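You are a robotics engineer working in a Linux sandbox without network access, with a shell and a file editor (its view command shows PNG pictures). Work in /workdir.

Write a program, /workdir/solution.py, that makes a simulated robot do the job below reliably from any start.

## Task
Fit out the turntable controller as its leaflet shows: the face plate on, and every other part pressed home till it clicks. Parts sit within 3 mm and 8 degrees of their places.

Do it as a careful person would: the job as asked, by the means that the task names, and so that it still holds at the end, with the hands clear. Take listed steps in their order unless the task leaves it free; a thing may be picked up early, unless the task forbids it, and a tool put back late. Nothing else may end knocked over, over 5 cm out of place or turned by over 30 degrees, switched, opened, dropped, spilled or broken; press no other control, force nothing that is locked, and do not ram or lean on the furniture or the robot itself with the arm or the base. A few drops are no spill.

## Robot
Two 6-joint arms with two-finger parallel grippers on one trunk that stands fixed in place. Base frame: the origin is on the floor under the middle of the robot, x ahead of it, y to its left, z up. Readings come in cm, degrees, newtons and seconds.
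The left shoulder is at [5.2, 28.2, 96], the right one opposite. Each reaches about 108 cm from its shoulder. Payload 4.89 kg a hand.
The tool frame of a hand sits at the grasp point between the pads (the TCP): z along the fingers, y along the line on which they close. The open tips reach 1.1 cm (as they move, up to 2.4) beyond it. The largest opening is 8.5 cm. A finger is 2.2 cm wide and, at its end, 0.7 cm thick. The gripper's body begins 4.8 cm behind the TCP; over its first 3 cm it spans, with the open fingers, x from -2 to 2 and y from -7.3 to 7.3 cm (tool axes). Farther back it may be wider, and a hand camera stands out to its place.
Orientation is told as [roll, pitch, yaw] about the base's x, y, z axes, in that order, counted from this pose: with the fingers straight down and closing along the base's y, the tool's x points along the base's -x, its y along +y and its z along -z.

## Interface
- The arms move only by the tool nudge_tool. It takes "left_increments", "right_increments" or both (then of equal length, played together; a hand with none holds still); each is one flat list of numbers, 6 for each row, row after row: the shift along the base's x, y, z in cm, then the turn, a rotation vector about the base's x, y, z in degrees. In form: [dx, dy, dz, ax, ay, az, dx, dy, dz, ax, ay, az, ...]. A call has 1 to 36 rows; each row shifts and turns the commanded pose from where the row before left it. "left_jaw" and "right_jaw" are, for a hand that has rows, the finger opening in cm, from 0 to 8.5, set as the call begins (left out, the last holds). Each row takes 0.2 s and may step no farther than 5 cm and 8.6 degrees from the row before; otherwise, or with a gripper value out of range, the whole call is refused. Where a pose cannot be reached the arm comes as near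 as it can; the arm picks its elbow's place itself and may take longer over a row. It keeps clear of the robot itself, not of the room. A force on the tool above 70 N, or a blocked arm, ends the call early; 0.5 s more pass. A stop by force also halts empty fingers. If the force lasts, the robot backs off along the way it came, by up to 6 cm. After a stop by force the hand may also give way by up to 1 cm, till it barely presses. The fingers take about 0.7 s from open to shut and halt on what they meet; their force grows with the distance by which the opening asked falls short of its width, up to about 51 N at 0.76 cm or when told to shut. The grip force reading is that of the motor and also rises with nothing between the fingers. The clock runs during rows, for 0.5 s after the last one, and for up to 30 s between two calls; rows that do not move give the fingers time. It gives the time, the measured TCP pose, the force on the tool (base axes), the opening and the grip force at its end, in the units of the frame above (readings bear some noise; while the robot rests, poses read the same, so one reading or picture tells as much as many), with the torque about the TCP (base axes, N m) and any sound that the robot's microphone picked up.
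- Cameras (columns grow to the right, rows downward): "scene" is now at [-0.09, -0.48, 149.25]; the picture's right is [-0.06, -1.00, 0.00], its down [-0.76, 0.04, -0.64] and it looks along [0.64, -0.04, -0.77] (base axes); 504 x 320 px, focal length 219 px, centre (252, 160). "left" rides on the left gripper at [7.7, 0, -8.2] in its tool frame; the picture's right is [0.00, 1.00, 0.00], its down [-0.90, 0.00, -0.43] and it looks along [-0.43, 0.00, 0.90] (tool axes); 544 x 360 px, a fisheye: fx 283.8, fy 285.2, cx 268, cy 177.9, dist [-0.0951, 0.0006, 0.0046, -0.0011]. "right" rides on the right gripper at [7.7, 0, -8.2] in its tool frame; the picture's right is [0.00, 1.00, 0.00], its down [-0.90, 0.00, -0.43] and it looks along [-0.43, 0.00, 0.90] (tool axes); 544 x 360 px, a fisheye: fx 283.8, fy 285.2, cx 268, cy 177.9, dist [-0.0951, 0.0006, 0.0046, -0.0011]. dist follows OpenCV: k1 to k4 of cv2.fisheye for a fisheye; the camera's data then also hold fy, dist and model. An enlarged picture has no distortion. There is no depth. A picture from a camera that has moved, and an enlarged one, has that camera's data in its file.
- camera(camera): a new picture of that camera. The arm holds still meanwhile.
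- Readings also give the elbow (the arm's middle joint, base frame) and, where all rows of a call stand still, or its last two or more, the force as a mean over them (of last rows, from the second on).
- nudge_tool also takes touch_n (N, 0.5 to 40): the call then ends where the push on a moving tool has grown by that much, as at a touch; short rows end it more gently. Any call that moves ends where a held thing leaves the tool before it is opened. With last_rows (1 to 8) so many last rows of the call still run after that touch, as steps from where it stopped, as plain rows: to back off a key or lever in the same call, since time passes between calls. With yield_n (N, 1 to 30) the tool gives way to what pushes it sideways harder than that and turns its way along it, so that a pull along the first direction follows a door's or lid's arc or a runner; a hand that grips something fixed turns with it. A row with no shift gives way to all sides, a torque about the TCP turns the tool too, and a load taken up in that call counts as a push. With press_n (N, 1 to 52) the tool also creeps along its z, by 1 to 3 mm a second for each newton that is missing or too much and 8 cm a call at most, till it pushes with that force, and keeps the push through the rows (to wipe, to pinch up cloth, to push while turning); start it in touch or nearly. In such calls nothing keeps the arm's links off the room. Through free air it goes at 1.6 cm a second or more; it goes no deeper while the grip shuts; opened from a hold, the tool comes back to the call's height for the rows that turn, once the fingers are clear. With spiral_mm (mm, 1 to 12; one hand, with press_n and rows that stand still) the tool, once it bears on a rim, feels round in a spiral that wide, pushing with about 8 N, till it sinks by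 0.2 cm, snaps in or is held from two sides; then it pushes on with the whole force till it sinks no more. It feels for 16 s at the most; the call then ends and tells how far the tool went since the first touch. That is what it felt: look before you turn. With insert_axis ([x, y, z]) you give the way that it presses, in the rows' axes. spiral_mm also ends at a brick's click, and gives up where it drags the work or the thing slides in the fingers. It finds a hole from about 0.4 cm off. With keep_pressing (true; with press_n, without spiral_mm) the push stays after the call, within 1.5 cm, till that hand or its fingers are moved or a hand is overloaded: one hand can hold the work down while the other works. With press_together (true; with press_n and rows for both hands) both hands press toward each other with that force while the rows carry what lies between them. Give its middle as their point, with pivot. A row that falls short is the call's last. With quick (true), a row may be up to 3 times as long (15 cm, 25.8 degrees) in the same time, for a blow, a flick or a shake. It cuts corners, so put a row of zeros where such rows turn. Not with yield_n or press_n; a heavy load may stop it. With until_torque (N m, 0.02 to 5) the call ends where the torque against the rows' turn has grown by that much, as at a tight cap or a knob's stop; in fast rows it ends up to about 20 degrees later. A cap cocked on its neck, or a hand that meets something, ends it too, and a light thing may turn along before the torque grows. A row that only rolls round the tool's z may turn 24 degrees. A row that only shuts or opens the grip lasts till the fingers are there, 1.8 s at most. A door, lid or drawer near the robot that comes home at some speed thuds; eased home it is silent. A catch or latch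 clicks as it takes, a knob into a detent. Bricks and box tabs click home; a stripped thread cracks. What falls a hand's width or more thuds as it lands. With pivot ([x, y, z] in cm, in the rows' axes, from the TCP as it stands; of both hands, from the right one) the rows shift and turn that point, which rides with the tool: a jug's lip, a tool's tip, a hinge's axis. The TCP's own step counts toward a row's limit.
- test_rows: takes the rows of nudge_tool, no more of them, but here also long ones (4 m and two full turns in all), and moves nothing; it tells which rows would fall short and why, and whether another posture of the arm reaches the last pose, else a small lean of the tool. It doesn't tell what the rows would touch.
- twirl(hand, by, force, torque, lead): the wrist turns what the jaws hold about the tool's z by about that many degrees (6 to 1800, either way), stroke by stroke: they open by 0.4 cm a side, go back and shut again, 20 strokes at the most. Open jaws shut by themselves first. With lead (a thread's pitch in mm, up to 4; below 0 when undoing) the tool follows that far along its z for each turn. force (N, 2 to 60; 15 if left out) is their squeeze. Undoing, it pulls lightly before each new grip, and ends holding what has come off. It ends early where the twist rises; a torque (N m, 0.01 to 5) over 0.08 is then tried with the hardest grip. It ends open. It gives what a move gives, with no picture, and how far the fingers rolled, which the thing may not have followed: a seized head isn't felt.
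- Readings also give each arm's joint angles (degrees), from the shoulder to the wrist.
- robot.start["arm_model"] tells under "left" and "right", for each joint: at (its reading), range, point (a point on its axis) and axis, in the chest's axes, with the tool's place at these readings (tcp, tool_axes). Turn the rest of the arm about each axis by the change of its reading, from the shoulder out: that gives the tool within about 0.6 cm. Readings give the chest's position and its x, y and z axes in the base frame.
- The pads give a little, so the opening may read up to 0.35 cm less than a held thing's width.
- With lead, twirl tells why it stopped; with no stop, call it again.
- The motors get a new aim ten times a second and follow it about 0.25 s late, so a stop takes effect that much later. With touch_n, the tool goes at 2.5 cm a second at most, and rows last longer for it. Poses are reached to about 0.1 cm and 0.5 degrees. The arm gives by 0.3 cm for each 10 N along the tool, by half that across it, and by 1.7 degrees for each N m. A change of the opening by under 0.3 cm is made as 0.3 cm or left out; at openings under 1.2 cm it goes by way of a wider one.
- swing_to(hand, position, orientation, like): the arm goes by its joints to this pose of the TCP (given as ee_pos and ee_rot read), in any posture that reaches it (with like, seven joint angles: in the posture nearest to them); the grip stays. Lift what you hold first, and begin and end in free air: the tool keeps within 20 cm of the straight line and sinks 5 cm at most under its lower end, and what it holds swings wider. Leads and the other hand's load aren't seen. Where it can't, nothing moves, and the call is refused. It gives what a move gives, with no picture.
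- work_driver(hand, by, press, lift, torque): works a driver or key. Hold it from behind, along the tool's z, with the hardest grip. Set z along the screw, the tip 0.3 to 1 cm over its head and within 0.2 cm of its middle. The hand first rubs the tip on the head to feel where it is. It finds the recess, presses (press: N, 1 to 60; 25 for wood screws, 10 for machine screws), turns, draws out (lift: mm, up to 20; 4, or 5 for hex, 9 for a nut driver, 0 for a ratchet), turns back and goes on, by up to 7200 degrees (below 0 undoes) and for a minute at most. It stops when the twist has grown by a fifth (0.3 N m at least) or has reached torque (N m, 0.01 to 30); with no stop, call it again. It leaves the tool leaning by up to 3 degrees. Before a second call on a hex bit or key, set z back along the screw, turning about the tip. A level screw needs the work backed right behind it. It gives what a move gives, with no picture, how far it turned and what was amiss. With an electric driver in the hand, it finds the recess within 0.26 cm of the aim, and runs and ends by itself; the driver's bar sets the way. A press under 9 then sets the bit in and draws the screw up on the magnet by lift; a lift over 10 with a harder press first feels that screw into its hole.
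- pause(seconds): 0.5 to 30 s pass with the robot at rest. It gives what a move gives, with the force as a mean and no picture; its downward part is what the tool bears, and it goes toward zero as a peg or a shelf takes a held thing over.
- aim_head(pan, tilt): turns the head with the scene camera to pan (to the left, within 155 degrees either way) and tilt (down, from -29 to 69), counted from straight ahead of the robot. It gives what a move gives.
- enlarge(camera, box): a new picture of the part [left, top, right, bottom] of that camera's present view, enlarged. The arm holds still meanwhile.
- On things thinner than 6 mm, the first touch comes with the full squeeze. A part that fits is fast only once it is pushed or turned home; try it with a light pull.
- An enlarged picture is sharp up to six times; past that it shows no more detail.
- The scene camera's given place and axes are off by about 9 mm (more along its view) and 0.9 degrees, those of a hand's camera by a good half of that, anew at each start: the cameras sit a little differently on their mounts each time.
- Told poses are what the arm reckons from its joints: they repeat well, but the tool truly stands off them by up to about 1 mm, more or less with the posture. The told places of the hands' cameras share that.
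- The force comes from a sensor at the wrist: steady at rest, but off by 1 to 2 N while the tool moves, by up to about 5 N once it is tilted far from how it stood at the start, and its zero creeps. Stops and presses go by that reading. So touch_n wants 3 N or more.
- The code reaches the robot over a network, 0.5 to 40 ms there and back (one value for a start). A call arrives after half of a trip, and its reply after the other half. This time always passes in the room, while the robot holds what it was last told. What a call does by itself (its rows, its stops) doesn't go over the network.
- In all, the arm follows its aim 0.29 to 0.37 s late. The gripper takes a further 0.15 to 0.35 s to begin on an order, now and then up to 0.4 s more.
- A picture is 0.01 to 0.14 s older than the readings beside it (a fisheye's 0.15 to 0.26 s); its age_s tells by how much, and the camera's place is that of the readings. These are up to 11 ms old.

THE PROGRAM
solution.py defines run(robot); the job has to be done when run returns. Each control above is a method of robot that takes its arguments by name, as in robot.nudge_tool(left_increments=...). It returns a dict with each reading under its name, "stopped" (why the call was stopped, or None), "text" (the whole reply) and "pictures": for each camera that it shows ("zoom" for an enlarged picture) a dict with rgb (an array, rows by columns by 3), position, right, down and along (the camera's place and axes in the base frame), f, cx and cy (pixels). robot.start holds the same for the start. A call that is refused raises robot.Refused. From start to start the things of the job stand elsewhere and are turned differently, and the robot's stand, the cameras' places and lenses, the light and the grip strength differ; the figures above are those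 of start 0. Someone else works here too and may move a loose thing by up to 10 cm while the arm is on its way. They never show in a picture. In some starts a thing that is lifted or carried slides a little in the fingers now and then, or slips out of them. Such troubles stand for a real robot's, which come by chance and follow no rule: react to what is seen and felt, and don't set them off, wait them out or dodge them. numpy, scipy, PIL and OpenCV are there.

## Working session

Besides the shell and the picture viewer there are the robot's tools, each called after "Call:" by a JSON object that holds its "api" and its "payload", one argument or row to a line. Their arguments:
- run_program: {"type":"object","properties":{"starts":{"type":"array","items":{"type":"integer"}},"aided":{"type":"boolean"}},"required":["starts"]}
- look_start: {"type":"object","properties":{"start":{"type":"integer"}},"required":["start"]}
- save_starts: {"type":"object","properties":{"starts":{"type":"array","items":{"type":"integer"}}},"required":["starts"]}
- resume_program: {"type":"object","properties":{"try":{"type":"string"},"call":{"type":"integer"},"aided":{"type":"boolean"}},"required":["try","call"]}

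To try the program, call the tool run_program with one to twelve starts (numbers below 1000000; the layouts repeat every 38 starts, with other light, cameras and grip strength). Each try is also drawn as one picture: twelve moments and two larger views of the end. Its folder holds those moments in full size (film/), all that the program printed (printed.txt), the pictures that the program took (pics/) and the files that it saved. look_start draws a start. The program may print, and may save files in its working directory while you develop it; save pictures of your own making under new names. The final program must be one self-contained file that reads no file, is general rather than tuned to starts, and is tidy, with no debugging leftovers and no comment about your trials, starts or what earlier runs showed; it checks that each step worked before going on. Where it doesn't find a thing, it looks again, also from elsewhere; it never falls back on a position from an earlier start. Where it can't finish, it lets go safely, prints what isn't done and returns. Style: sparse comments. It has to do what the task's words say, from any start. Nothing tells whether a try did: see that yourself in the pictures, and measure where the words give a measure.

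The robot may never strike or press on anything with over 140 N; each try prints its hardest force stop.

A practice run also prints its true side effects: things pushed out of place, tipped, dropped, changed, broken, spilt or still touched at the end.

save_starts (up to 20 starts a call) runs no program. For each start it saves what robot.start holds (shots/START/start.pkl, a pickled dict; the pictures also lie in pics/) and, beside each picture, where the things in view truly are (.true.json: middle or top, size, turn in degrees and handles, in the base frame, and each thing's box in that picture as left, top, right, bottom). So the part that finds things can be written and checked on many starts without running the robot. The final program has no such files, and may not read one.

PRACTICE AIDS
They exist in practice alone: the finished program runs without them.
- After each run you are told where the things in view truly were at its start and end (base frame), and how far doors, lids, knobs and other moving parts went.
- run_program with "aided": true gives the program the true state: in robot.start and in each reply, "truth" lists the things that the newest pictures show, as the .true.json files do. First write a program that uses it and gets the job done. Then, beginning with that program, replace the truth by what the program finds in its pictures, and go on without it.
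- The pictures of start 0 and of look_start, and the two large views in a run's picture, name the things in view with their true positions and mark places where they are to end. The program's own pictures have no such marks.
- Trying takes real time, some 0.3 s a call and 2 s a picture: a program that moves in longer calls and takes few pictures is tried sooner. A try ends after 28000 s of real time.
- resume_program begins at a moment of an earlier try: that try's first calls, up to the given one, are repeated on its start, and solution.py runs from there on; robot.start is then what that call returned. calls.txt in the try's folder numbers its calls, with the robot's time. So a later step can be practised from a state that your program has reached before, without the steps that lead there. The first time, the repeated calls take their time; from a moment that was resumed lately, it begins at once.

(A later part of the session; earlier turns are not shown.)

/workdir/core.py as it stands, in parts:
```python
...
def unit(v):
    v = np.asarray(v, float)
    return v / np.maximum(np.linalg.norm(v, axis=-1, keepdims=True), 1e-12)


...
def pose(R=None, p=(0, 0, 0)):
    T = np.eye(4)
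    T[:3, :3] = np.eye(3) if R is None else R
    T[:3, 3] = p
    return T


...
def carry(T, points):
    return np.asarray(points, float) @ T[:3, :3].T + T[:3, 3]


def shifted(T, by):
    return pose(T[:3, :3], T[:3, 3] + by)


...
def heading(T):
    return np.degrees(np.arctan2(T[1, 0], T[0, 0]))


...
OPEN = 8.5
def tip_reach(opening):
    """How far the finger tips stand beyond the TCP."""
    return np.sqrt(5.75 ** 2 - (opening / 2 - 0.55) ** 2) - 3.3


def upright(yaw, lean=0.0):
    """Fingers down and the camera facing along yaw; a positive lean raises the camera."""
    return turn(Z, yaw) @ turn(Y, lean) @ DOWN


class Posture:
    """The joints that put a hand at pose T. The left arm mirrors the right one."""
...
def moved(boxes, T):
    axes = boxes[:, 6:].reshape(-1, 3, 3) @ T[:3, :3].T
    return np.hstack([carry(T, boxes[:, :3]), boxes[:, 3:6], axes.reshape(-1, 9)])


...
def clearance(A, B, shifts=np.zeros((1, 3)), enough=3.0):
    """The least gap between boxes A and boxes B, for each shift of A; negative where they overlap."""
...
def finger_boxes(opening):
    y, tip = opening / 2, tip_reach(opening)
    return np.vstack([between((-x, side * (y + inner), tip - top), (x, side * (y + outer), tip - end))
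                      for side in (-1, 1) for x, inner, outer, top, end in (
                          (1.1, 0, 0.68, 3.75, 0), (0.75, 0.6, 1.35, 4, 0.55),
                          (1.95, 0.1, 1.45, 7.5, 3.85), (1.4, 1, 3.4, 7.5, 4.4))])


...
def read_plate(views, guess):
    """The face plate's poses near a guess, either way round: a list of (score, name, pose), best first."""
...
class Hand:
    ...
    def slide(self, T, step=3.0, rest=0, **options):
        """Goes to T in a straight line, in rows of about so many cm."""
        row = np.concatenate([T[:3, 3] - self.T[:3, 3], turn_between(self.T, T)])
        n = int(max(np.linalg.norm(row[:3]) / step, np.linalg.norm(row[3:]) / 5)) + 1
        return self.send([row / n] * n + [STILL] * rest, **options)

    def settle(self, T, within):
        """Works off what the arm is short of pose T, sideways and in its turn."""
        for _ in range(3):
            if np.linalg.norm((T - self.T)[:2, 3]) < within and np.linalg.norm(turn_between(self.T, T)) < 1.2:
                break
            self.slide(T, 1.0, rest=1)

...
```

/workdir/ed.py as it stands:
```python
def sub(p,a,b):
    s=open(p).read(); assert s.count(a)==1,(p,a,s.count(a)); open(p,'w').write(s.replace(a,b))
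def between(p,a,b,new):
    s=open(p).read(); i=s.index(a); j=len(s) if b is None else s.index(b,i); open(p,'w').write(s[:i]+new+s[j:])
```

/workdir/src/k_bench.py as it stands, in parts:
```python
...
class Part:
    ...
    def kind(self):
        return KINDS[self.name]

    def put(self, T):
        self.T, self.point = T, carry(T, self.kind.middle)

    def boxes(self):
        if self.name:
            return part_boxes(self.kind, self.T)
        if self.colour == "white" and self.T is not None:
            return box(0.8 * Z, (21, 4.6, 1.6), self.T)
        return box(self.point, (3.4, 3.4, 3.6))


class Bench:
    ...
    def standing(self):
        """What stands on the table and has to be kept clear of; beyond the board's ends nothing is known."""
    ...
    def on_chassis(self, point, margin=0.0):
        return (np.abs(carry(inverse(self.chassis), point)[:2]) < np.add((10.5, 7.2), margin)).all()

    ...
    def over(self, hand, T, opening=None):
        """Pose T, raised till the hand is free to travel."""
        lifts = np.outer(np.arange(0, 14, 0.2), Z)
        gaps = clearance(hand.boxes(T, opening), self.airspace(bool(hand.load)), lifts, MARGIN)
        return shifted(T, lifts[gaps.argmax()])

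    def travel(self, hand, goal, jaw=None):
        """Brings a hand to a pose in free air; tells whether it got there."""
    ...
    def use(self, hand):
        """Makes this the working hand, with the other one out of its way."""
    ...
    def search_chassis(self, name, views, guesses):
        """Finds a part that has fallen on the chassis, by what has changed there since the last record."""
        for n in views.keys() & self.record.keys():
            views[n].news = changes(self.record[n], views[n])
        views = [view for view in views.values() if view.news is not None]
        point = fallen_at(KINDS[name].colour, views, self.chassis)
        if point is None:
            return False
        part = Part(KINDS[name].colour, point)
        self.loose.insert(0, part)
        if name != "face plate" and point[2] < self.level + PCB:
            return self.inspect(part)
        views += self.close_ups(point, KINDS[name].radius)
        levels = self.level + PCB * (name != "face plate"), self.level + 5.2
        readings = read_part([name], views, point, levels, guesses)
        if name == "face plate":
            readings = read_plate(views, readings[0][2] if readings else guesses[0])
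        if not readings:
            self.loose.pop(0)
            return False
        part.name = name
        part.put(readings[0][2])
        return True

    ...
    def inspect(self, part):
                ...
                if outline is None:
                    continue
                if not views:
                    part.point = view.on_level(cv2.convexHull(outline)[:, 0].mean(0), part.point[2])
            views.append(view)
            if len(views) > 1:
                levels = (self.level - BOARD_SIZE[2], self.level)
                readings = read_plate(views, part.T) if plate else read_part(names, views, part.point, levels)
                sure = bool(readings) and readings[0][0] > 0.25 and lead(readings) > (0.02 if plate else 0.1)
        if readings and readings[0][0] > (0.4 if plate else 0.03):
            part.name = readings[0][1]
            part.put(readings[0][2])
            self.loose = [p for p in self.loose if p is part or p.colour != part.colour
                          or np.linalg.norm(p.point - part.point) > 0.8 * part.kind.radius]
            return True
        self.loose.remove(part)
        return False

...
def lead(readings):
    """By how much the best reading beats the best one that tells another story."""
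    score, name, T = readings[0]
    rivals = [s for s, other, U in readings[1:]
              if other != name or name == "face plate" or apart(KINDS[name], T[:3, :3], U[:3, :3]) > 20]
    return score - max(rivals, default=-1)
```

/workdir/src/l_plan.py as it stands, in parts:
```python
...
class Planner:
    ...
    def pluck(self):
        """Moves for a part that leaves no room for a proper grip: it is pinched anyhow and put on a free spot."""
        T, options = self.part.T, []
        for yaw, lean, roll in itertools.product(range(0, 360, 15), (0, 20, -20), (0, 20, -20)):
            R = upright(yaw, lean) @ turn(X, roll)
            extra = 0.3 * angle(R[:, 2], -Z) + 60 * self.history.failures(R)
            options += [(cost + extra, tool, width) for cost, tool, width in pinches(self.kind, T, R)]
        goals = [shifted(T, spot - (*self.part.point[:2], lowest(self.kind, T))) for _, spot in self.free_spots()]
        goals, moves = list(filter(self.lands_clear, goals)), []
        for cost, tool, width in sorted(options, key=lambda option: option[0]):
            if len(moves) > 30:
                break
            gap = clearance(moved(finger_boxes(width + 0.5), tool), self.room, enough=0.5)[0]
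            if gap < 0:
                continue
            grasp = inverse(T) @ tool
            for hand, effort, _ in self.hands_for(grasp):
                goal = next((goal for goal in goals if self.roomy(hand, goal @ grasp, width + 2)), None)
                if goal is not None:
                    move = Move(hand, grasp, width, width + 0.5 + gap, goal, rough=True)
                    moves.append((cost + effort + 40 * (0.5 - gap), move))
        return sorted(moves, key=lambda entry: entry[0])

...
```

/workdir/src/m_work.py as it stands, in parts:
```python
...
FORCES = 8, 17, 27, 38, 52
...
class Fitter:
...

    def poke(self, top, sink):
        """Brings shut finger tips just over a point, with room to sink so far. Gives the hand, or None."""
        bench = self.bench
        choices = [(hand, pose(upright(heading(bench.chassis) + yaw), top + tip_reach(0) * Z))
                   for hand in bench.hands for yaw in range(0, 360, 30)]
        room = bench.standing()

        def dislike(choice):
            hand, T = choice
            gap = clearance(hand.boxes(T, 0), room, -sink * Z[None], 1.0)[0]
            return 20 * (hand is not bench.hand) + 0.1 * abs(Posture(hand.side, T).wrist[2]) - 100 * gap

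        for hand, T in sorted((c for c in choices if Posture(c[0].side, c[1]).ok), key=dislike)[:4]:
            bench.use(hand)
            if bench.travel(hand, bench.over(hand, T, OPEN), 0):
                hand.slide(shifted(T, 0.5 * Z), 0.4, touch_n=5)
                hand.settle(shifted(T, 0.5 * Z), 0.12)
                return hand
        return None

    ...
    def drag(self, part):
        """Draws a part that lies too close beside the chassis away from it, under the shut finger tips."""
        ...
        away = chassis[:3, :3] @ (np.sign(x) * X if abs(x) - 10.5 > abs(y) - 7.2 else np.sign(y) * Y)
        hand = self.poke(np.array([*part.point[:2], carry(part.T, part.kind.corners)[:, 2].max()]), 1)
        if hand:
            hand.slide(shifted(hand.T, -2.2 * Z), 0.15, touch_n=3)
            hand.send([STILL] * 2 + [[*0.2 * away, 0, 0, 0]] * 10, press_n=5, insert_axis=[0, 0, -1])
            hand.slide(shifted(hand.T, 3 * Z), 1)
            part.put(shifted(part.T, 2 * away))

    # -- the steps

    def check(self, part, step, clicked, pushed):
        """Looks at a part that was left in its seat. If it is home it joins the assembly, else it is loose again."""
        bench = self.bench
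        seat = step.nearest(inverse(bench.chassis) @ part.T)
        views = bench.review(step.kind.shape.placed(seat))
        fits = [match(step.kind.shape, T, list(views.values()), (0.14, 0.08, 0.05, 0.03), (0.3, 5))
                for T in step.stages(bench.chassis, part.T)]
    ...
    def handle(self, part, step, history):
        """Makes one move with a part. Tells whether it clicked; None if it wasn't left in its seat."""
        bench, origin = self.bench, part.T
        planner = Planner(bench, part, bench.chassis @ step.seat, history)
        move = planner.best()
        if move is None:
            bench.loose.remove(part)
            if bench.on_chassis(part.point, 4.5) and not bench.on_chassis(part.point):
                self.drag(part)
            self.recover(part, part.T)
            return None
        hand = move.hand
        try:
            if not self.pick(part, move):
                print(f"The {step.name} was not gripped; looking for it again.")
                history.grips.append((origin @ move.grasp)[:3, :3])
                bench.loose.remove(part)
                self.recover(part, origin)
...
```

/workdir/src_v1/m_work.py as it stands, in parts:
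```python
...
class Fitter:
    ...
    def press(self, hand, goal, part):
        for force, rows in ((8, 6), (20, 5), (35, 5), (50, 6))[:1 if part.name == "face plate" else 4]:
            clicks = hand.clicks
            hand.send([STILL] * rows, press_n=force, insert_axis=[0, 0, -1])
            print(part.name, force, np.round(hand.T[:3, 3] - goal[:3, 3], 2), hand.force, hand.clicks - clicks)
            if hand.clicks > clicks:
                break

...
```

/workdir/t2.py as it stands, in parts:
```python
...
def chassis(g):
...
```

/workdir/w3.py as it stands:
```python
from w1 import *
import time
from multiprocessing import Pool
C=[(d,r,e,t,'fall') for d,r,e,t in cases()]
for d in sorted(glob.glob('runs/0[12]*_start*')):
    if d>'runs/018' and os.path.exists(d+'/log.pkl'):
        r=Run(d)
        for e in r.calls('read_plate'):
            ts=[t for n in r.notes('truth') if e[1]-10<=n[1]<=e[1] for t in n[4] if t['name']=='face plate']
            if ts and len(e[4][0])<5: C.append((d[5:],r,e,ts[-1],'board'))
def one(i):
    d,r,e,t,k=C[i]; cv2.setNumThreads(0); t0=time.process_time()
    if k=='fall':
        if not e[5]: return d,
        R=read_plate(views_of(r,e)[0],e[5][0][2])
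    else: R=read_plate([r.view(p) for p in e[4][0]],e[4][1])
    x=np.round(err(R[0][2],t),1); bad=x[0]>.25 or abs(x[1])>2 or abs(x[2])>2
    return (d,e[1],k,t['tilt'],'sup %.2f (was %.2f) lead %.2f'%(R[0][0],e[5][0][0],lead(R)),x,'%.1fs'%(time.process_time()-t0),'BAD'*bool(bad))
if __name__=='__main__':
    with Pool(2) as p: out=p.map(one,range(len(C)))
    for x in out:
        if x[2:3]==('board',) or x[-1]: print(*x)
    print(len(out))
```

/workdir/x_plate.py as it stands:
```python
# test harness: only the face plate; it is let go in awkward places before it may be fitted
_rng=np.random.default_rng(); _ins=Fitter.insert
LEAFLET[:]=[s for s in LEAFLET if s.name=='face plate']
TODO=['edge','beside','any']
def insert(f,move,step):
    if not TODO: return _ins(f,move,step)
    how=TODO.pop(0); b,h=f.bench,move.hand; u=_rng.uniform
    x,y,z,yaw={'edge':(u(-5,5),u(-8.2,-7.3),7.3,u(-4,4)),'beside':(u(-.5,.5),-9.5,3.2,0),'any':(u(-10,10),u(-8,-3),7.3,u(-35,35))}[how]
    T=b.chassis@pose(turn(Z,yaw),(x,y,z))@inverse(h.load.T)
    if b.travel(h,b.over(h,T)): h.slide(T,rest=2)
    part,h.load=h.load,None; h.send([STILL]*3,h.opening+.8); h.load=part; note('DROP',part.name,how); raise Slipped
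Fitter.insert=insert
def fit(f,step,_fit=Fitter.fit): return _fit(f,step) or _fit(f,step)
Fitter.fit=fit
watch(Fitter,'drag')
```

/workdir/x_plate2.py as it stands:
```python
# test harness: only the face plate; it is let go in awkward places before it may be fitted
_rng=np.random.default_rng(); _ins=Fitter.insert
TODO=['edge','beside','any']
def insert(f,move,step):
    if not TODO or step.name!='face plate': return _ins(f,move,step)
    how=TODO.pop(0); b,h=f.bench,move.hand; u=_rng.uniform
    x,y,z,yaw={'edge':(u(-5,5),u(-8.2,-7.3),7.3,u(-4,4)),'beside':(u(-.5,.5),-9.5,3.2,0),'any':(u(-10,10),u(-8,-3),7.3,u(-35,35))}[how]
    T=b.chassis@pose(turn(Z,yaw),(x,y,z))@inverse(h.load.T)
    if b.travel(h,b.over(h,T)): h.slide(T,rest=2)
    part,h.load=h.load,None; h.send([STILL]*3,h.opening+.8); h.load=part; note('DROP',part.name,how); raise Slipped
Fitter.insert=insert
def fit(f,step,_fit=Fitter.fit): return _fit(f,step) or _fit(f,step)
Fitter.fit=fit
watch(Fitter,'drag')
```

View /workdir/pics/m.png

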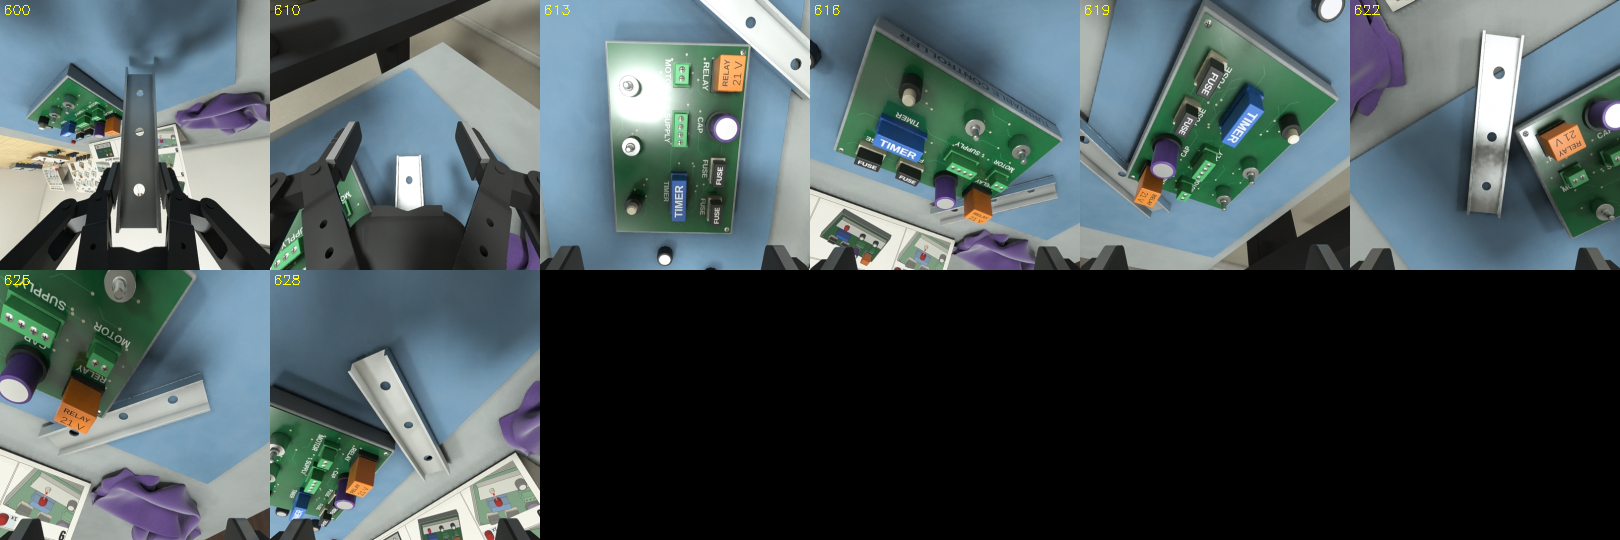

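```bash
cd /workdir && python3 - <<'E'
from ed import *
sub('src/k_bench.py','''            readings = read_plate(views, readings[0][2] if readings else guesses[0])
''','''            readings = [r for r in read_plate(views, readings[0][2] if readings else guesses[0]) if r[0] > 0.55]
''')
sub('src/k_bench.py','readings[0][0] > (0.4 if plate else 0.03)','readings[0][0] > (0.5 if plate else 0.03)')
sub('src/k_bench.py','sure = bool(readings) and readings[0][0] > 0.25 and lead(readings) > (0.02 if plate else 0.1)',
 'score, ahead = (0.62, 0.04) if plate else (0.25, 0.1)\n                sure = bool(readings) and readings[0][0] > score and lead(readings) > ahead')
sub('src/l_plan.py','''            gap = clearance(moved(finger_boxes(width + 0.5), tool), self.room, enough=0.5)[0]
            if gap < 0:
                continue
''','''            fingers = moved(finger_boxes(width + 0.5), tool)
            gap = clearance(fingers, self.room, enough=0.5)[0]
            if gap < 0 or clearance(fingers, self.part.boxes())[0] < 0:
                continue
''')
sub('src/l_plan.py','''        T, options = self.part.T, []
''','''        T, options = self.part.T, []
        if not self.bench.on_chassis(self.part.point, 1):
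            return []
''')
between('src/m_work.py','    def poke(self','    # -- the steps','''    def poke(self, point, stroke):
        """Brings shut finger tips just over a point, turned so as to have room for a stroke from there."""
        bench = self.bench
        choices = [(hand, pose(upright(heading(bench.chassis) + yaw), point + tip_reach(0) * Z))
                   for hand in bench.hands for yaw in range(0, 360, 30)]
        room = bench.standing()

        def dislike(choice):
            hand, T = choice
            gap = clearance(hand.boxes(T, 0), room, np.outer((0, 0.5, 1), stroke), 1.0).min()
            return 20 * (hand is not bench.hand) + 0.1 * abs(Posture(hand.side, T).wrist[2]) - 100 * gap

        for hand, T in sorted((c for c in choices if Posture(c[0].side, c[1]).ok), key=dislike)[:4]:
            bench.use(hand)
            if bench.travel(hand, bench.over(hand, T, OPEN), 0):
                hand.slide(shifted(T, 0.5 * Z), 0.4, touch_n=5)
                hand.settle(shifted(T, 0.5 * Z), 0.12)
                return hand
        return None

    def push(self, part, step):
        """Presses a part that stands in its seat with the shut finger tips. Tells whether it clicked."""
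        hand = self.poke(carry(part.T, (0 if step.snaps else 2.9, 0, part.kind.size[2])), -step.depth / 2 * Z)
        if hand is None:
            return False
        clicked = hand.press(FORCES if step.snaps else FORCES[:2])
        hand.slide(shifted(hand.T, 3 * Z), 1)
        return clicked

    def shove(self, part):
        """Slides a face plate that lies too close beside the chassis along it, till an end stands out."""
        outward = (part.point - self.bench.chassis[:3, 3]) * (1, 1, 0)
        along = unit(part.T[:3, 0] * (1, 1, 0))
        along *= np.copysign(1, along @ outward)
        behind = part.point - 11.7 * along + 1.6 * unit(outward - (outward @ along) * along)
        hand = self.poke(np.array([*behind[:2], self.bench.level]), 6 * along)
        if hand:
            hand.slide(shifted(hand.T, 6 * along), 0.4, touch_n=4)
            hand.slide(shifted(hand.T, 3 * Z - 0.5 * along), 1)
            part.put(shifted(part.T, 5 * along))

''')
sub('src/m_work.py','''            if bench.on_chassis(part.point, 4.5) and not bench.on_chassis(part.point):
                self.drag(part)
''','''            flat = carry(part.T, part.kind.corners)[:, 2].max() < bench.level + 2
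            if step.name == "face plate" and flat and bench.on_chassis(part.point, 4.5):
                self.shove(part)
''')
E
python3 build.py; sed -i "s/watch(Fitter,'drag')/watch(Fitter,'shove')/" x_plate.py x_plate2.py; python3 rp.py runs/024_start22:664 runs/024_start25:675 runs/023_start32:506; python3 tr.py runs/022_start2 | grep -B1 -A3 PLUCK | cut -c1-170; n=$(python3 tr.py runs/022_start2 | grep PLUCK | cut -d' ' -f1); python3 rp.py runs/022_start2:$n; head -30 v11.py; OMP_NUM_THREADS=1 python3 w3.py | grep -v " board "
```

```text
runs/024_start22:664 face plate None 1.4s
2.574920654296875e-05
runs/024_start25:675 face plate None 1.3s
1.9550323486328125e-05
runs/023_start32:506 face plate left lean 44 w 4.00 gape 5.70 seat tip [0.96 0.   0.37] y [0. 1. 0.] z [ 0.13  0.   -0.99] goal [ 40.1 -42.1  78.2] 0.2s
    51 left lean 28 w 4.55 gape 5.34 pluck tip [ 1.66 -0.19  0.16] y [-0.13  0.94 -0.3 ] z [ 0.06 -0.29 -0.95] goal [ 36.5 -22.9  78.4] True
    67 left lean 28 w 4.55 gape 5.48 pluck tip [ 1.64 -0.11  0.39] y [-0.13  0.94 -0.3 ] z [ 0.06 -0.29 -0.95] goal [ 36.5 -22.9  78.4] True
    69 left lean 28 w 5.97 gape 6.97 pluck tip [-0.81 -0.07  1.15] y [ 0.55 -0.83  0.07] z [-0.16 -0.19 -0.97] goal [ 36.5 -22.9  78.4] True
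    69 left lean 28 w 5.97 gape 6.97 pluck tip [-0.85 -0.12  0.91] y [ 0.55 -0.83  0.07] z [-0.16 -0.19 -0.97] goal [ 36.5 -22.9  78.4] True
0.6922824382781982
569 590 recover None
591 PLAN short plug at [63.5 -0.4 78.4] tilt 90 ('left', 'lean 0/0', 'w 2.8', 'gape 3.7', 'PLUCK', array([45.2,  2.7, 75.5])) cpu 1.7
609 616 inspect green [45.2  1.5 75.6] True
609 616 recover None
617 PLAN short plug at [45.1  2.6 75.6] tilt 89 ('left', 'lean 29/60', 'w 1.7', 'gape 3.4', 'board 0', array([41. ,  5.7, 74.8])) cpu 0.3
runs/022_start2:591 short plug left lean 0 w 2.77 gape 3.71 pluck tip [0.35 0.25 1.39] y [ 0.47 -0.   -0.88] z [0. 1. 0.] goal [45.2  2.7 75.5] 1.9s
    31 left lean 0 w 2.77 gape 3.71 pluck tip [0.35 0.25 1.39] y [ 0.47 -0.   -0.88] z [0. 1. 0.] goal [45.2  2.7 75.5] True
    31 left lean 0 w 2.77 gape 3.71 pluck tip [0.35 0.25 1.39] y [-0.47  0.    0.88] z [0. 1. 0.] goal [45.2  2.7 75.5] True
    40 left lean 0 w 2.77 gape 3.46 pluck tip [0.35 0.5  1.39] y [ 0.47 -0.   -0.88] z [0. 1. 0.] goal [45.2  2.7 75.5] True
    40 left lean 0 w 2.77 gape 3.46 pluck tip [0.35 0.5  1.39] y [-0.47  0.    0.88] z [0. 1. 0.] goal [45.2  2.7 75.5] True
1.6037123203277588
# replay in-hand fits for plugs with screw rings
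from lg import *
import collections
def kind(name,r,dz):
    k=KINDS[name]; s=copy.deepcopy(k.shape); n=2 if 'short' in name else 4
    if r:
        s.step=0.12
        for x in (np.arange(n)-(n-1)/2)*0.76: s.ring((x,0,k.size[2]+dz),r,(0,1))
    return s
cases=[]
for d in sorted(glob.glob('runs/020_*')+glob.glob('runs/019_start1*')):
    r=Run(d); tr={e[1]:e[4] for e in r.notes('truth')}
    for e in r.notes('load'):
        if 'plug' in e[4] and e[11]>0.15:
            ts=[t for t in tr.get(e[10]['n'],[]) if NM.get(t['name'])==e[4]]
            if ts: cases.append((e[4],e[5],e[7],r.view(e[10]).within(e[7]),ts[0]))
print(len(cases))
for r_,dz in((0,0),(.25,0),(.28,0),(.31,0),(.28,.04),(.28,.08)):
    S={n:kind(n,r_,dz) for n in('short plug','long plug')}; out=[]
    for name,T0,H,v,t in cases:
        T,s=match(S[name],T0,[v],(0.14,0.09,0.05,0.03),((.2,.05,.2),(1,6,1))); e=carry(H@T,KINDS[name].middle)-t['centre']
        out.append((s,np.hypot(*e[:2]),e[2],abs(angle((H@T)[:3,2],Z)-t['tilt'])))
    o=np.array(out); print(r_,dz,'mean',o.mean(0).round(3),'min s %.2f'%o[:,0].min(),'max tilt %.1f'%o[:,3].max())
Still running in the background as job /tmp/bash_jobs.1000/1c6efb3b8f0c (pid 9162).
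```

```bash
cd /workdir && ls && wc -l src/*.py && cat build.py && cat x_plate.py x_plate2.py x_job.py | head -150
```

```text
bench_parts.py
build.py
core.py
dev.py
ds.py
e021.txt
ed.py
g.pkl
g2.pkl
g3.pkl
g4.pkl
lg.py
lib0.py
meas.py
mix.py
mont.py
odd.py
pics
rp.py
runs
shots
simplan.py
solution.py
solution_021.py
src
src_v1
src_v2
src_v3
src_v4
start0
t1.py
t2.py
t3.py
t4.py
t5.py
t6.py
t7.py
tab.py
tr.py
u1.py
u2.py
u3.py
u4.py
u5.py
u6.py
v1.py
v10.py
v11.py
v2.py
v3.py
v4.py
v5.py
v6.py
v7.py
v8.py
v9.py
w1.py
w2.py
w3.py
w4.py
w5.py
w6.py
x_data.py
x_drop.py
x_job.py
x_log.py
x_look.py
x_mix.py
x_off.py
x_plate.py
x_plate2.py
x_probe.py
x_run.py
    69 src/a_head.py
   119 src/b_shape.py
   137 src/c_view.py
   100 src/d_models.py
    74 src/e_arm.py
    91 src/f_room.py
    82 src/g_colour.py
   132 src/h_pose.py
   258 src/i_find.py
   110 src/j_hand.py
   373 src/k_bench.py
   321 src/l_plan.py
   379 src/m_work.py
  2245 total
import glob,sys
src='\n'.join(open(f).read().rstrip('\n')+'\n' for f in sorted(glob.glob('/workdir/src/?_*.py')))
open('/workdir/core.py','w').write(src)
if len(sys.argv)>1:
    extra=''.join('\n\n'+open(f).read() for f in sys.argv[1:] if f!='final')
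    open('/workdir/solution.py','w').write(src+extra)
# test harness: only the face plate; it is let go in awkward places before it may be fitted
_rng=np.random.default_rng(); _ins=Fitter.insert
LEAFLET[:]=[s for s in LEAFLET if s.name=='face plate']
TODO=['edge','beside','any']
def insert(f,move,step):
    if not TODO: return _ins(f,move,step)
    how=TODO.pop(0); b,h=f.bench,move.hand; u=_rng.uniform
    x,y,z,yaw={'edge':(u(-5,5),u(-8.2,-7.3),7.3,u(-4,4)),'beside':(u(-.5,.5),-9.5,3.2,0),'any':(u(-10,10),u(-8,-3),7.3,u(-35,35))}[how]
    T=b.chassis@pose(turn(Z,yaw),(x,y,z))@inverse(h.load.T)
    if b.travel(h,b.over(h,T)): h.slide(T,rest=2)
    part,h.load=h.load,None; h.send([STILL]*3,h.opening+.8); h.load=part; note('DROP',part.name,how); raise Slipped
Fitter.insert=insert
def fit(f,step,_fit=Fitter.fit): return _fit(f,step) or _fit(f,step)
Fitter.fit=fit
watch(Fitter,'shove')
# test harness: only the face plate; it is let go in awkward places before it may be fitted
_rng=np.random.default_rng(); _ins=Fitter.insert
TODO=['edge','beside','any']
def insert(f,move,step):
    if not TODO or step.name!='face plate': return _ins(f,move,step)
    how=TODO.pop(0); b,h=f.bench,move.hand; u=_rng.uniform
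    x,y,z,yaw={'edge':(u(-5,5),u(-8.2,-7.3),7.3,u(-4,4)),'beside':(u(-.5,.5),-9.5,3.2,0),'any':(u(-10,10),u(-8,-3),7.3,u(-35,35))}[how]
    T=b.chassis@pose(turn(Z,yaw),(x,y,z))@inverse(h.load.T)
    if b.travel(h,b.over(h,T)): h.slide(T,rest=2)
    part,h.load=h.load,None; h.send([STILL]*3,h.opening+.8); h.load=part; note('DROP',part.name,how); raise Slipped
Fitter.insert=insert
def fit(f,step,_fit=Fitter.fit): return _fit(f,step) or _fit(f,step)
Fitter.fit=fit
watch(Fitter,'shove')
watch(globals(),'firm_match'); watch(globals(),'overlap'); watch(globals(),'fallen_at')
for _n in('confirm','pick','check_load','set_down','insert','line_up','push','recover','fits_at'): watch(Fitter,_n)
def state(b): return dict(board=b.board,chassis=b.chassis,leaflet=b.leaflet,cloth=b.cloth,loose=plain(b.loose),fitted=plain(b.fitted),hands=[h.T for h in b.hands],hand=b.hand.side)
_best=Planner.best
def best(s):
    t0=time.process_time(); st=state(s.bench); m=_best(s)
    note('plan',s.part.name,s.part.T,m and dict(hand=m.hand.side,grasp=m.grasp,width=m.width,gape=m.gape,goal=m.goal,seated=m.seated,rough=m.rough),time.process_time()-t0,st,s.seat,s.history.shifts,list(s.history.grips),list(s.history.spots)); return m
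Planner.best=best
_sv=Bench.survey
def survey(b,**k): _sv(b,**k); note('map',b.board,b.chassis,b.leaflet,b.cloth,plain(b.loose))
Bench.survey=survey
_rv=Bench.review
def review(b,*a):
    v=_rv(b,*a); note('review',{n:dict(pack(w),chassis=w.chassis) for n,w in v.items()},state(b)); return v
Bench.review=review
_sc=Bench.search_chassis
def search_chassis(b,name,views,guesses):
    rec={n:dict(pack(w),chassis=w.chassis) for n,w in b.record.items()}; now={n:dict(pack(w),chassis=w.chassis) for n,w in views.items()}; n0=SPY[0].n
    r=_sc(b,name,views,guesses); note('search',name,rec,now,state(b),r,n0,[t for t in SPY[0].truth]); return r
Bench.search_chassis=search_chassis
_ck=Fitter.check
def check(f,part,step,clicked,pushed):
    got=[]; _m=globals()['match']
    def m(*a,**k):
        r=_m(*a,**k)
        if a[0] is step.kind.shape and len(got)<3: got.append((np.round(step.misplaced(inverse(f.bench.chassis)@r[0]),2),round(r[1],2)))
        return r
    globals()['match']=m
    try: r=_ck(f,part,step,clicked,pushed)
    finally: globals()['match']=_m
    note('check',step.name,clicked,pushed,r,max(got,key=lambda g:g[1])); return r
Fitter.check=check
_cl=Fitter.check_load
def check_load(f,hand,view,slack):
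    T0=hand.load.T.copy(); got=[]; _m=globals()['match']
    def m(*a,**k): r=_m(*a,**k); got.append(r[1]); return r
    globals()['match']=m
    try: r=_cl(f,hand,view,slack)
    finally: globals()['match']=_m
    note('load',hand.load.name,T0,hand.load.T.copy(),hand.T.copy(),got[0],max(got),pack(view),slack); return r
Fitter.check_load=check_load
run=logged(run)
```

```bash
cd /workdir; cat /tmp/bash_jobs.1000/1c6efb3b8f0c/stdout | tail -30
```

```text
    o=np.array(out); print(r_,dz,'mean',o.mean(0).round(3),'min s %.2f'%o[:,0].min(),'max tilt %.1f'%o[:,3].max())
024_start18 553 fall 175 sup 0.55 (was 0.07) lead 0.10 [   1.3 -168.3    0. ] 10.2s BAD
024_start32 628 fall 180 sup 0.18 (was -0.30) lead 0.00 [   8.5 -142.1 -127.9] 17.5s BAD
024_start32 650 fall 180 sup 0.20 (was -0.30) lead 0.01 [  5.4 -89.6  31.8] 22.2s BAD
024_start32 672 fall 180 sup 0.17 (was -0.33) lead 0.01 [   8.6 -142.4 -133.3] 13.3s BAD
024_start32 695 fall 180 sup 0.18 (was -0.28) lead 0.01 [   7.4  -37.2 -128.2] 12.8s BAD
024_start32 717 fall 180 sup 0.20 (was -0.31) lead 0.01 [   4.2 -142.7  111.4] 20.8s BAD
024_start32 739 fall 180 sup 0.18 (was -0.29) lead 0.00 [   7.1 -142.6 -129.3] 13.0s BAD
024_start32 761 fall 180 sup 0.17 (was -0.29) lead 0.01 [   8.1 -142.4 -126.2] 12.3s BAD
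024_start32 783 fall 180 sup 0.18 (was -0.34) lead 0.00 [   8.1 -142.5   52.4] 12.7s BAD
024_start32 805 fall 180 sup 0.17 (was -0.31) lead 0.00 [   8.  -142.7 -128.4] 13.1s BAD
024_start32 827 fall 180 sup 0.18 (was -0.29) lead 0.00 [   7.9 -142.6 -128.9] 17.3s BAD
024_start32 849 fall 180 sup 0.18 (was -0.32) lead 0.01 [   7.9 -141.6 -130.4] 17.2s BAD
024_start32 905 fall 180 sup 0.18 (was -0.31) lead 0.01 [   8.5 -142.8 -121.6] 15.5s BAD
024_start32 927 fall 180 sup 0.19 (was -0.31) lead 0.00 [  7.4 -37.4  54.7] 7.9s BAD
024_start32 949 fall 180 sup 0.17 (was -0.29) lead 0.01 [   7.8 -142.5   50.7] 11.2s BAD
024_start32 971 fall 180 sup 0.18 (was -0.30) lead 0.00 [   8.5 -142.4   58. ] 15.0s BAD
024_start32 997 fall 180 sup 0.21 (was -0.35) lead 0.00 [   4.4 -142.4  121.9] 16.0s BAD
024_start32 1019 fall 180 sup 0.19 (was -0.31) lead 0.00 [   7.4  -37.5 -124.4] 8.5s BAD
024_start32 1041 fall 180 sup 0.18 (was -0.32) lead 0.01 [   8.5 -142.9 -122.4] 17.1s BAD
024_start32 1063 fall 180 sup 0.17 (was -0.30) lead 0.00 [   7.8 -143.  -129.2] 13.0s BAD
024_start32 1085 fall 180 sup 0.15 (was -0.32) lead 0.01 [   8.1 -180.   111.1] 17.7s BAD
024_start32 1107 fall 180 sup 0.18 (was -0.36) lead 0.00 [   8.  -142.7 -128. ] 9.1s BAD
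024_start32 1129 fall 180 sup 0.18 (was -0.36) lead 0.00 [   7.9 -142.7 -128.9] 9.1s BAD
024_start32 1151 fall 180 sup 0.18 (was -0.31) lead 0.00 [   8.  -142.9 -127.1] 13.5s BAD
024_start32 1177 fall 180 sup 0.20 (was -0.30) lead 0.00 [   6.4 -117.2 -147.1] 17.5s BAD
024_start32 1200 fall 180 sup 0.19 (was -0.29) lead 0.00 [   6.6 -113.2   28.2] 12.9s BAD
024_start32 1226 fall 180 sup 0.18 (was -0.28) lead 0.01 [   6.7 -143.2 -130.3] 12.6s BAD
024_start37 779 fall 180 sup 0.54 (was -0.09) lead 0.04 [   1.  -161.4   -0.1] 5.0s BAD
213
```

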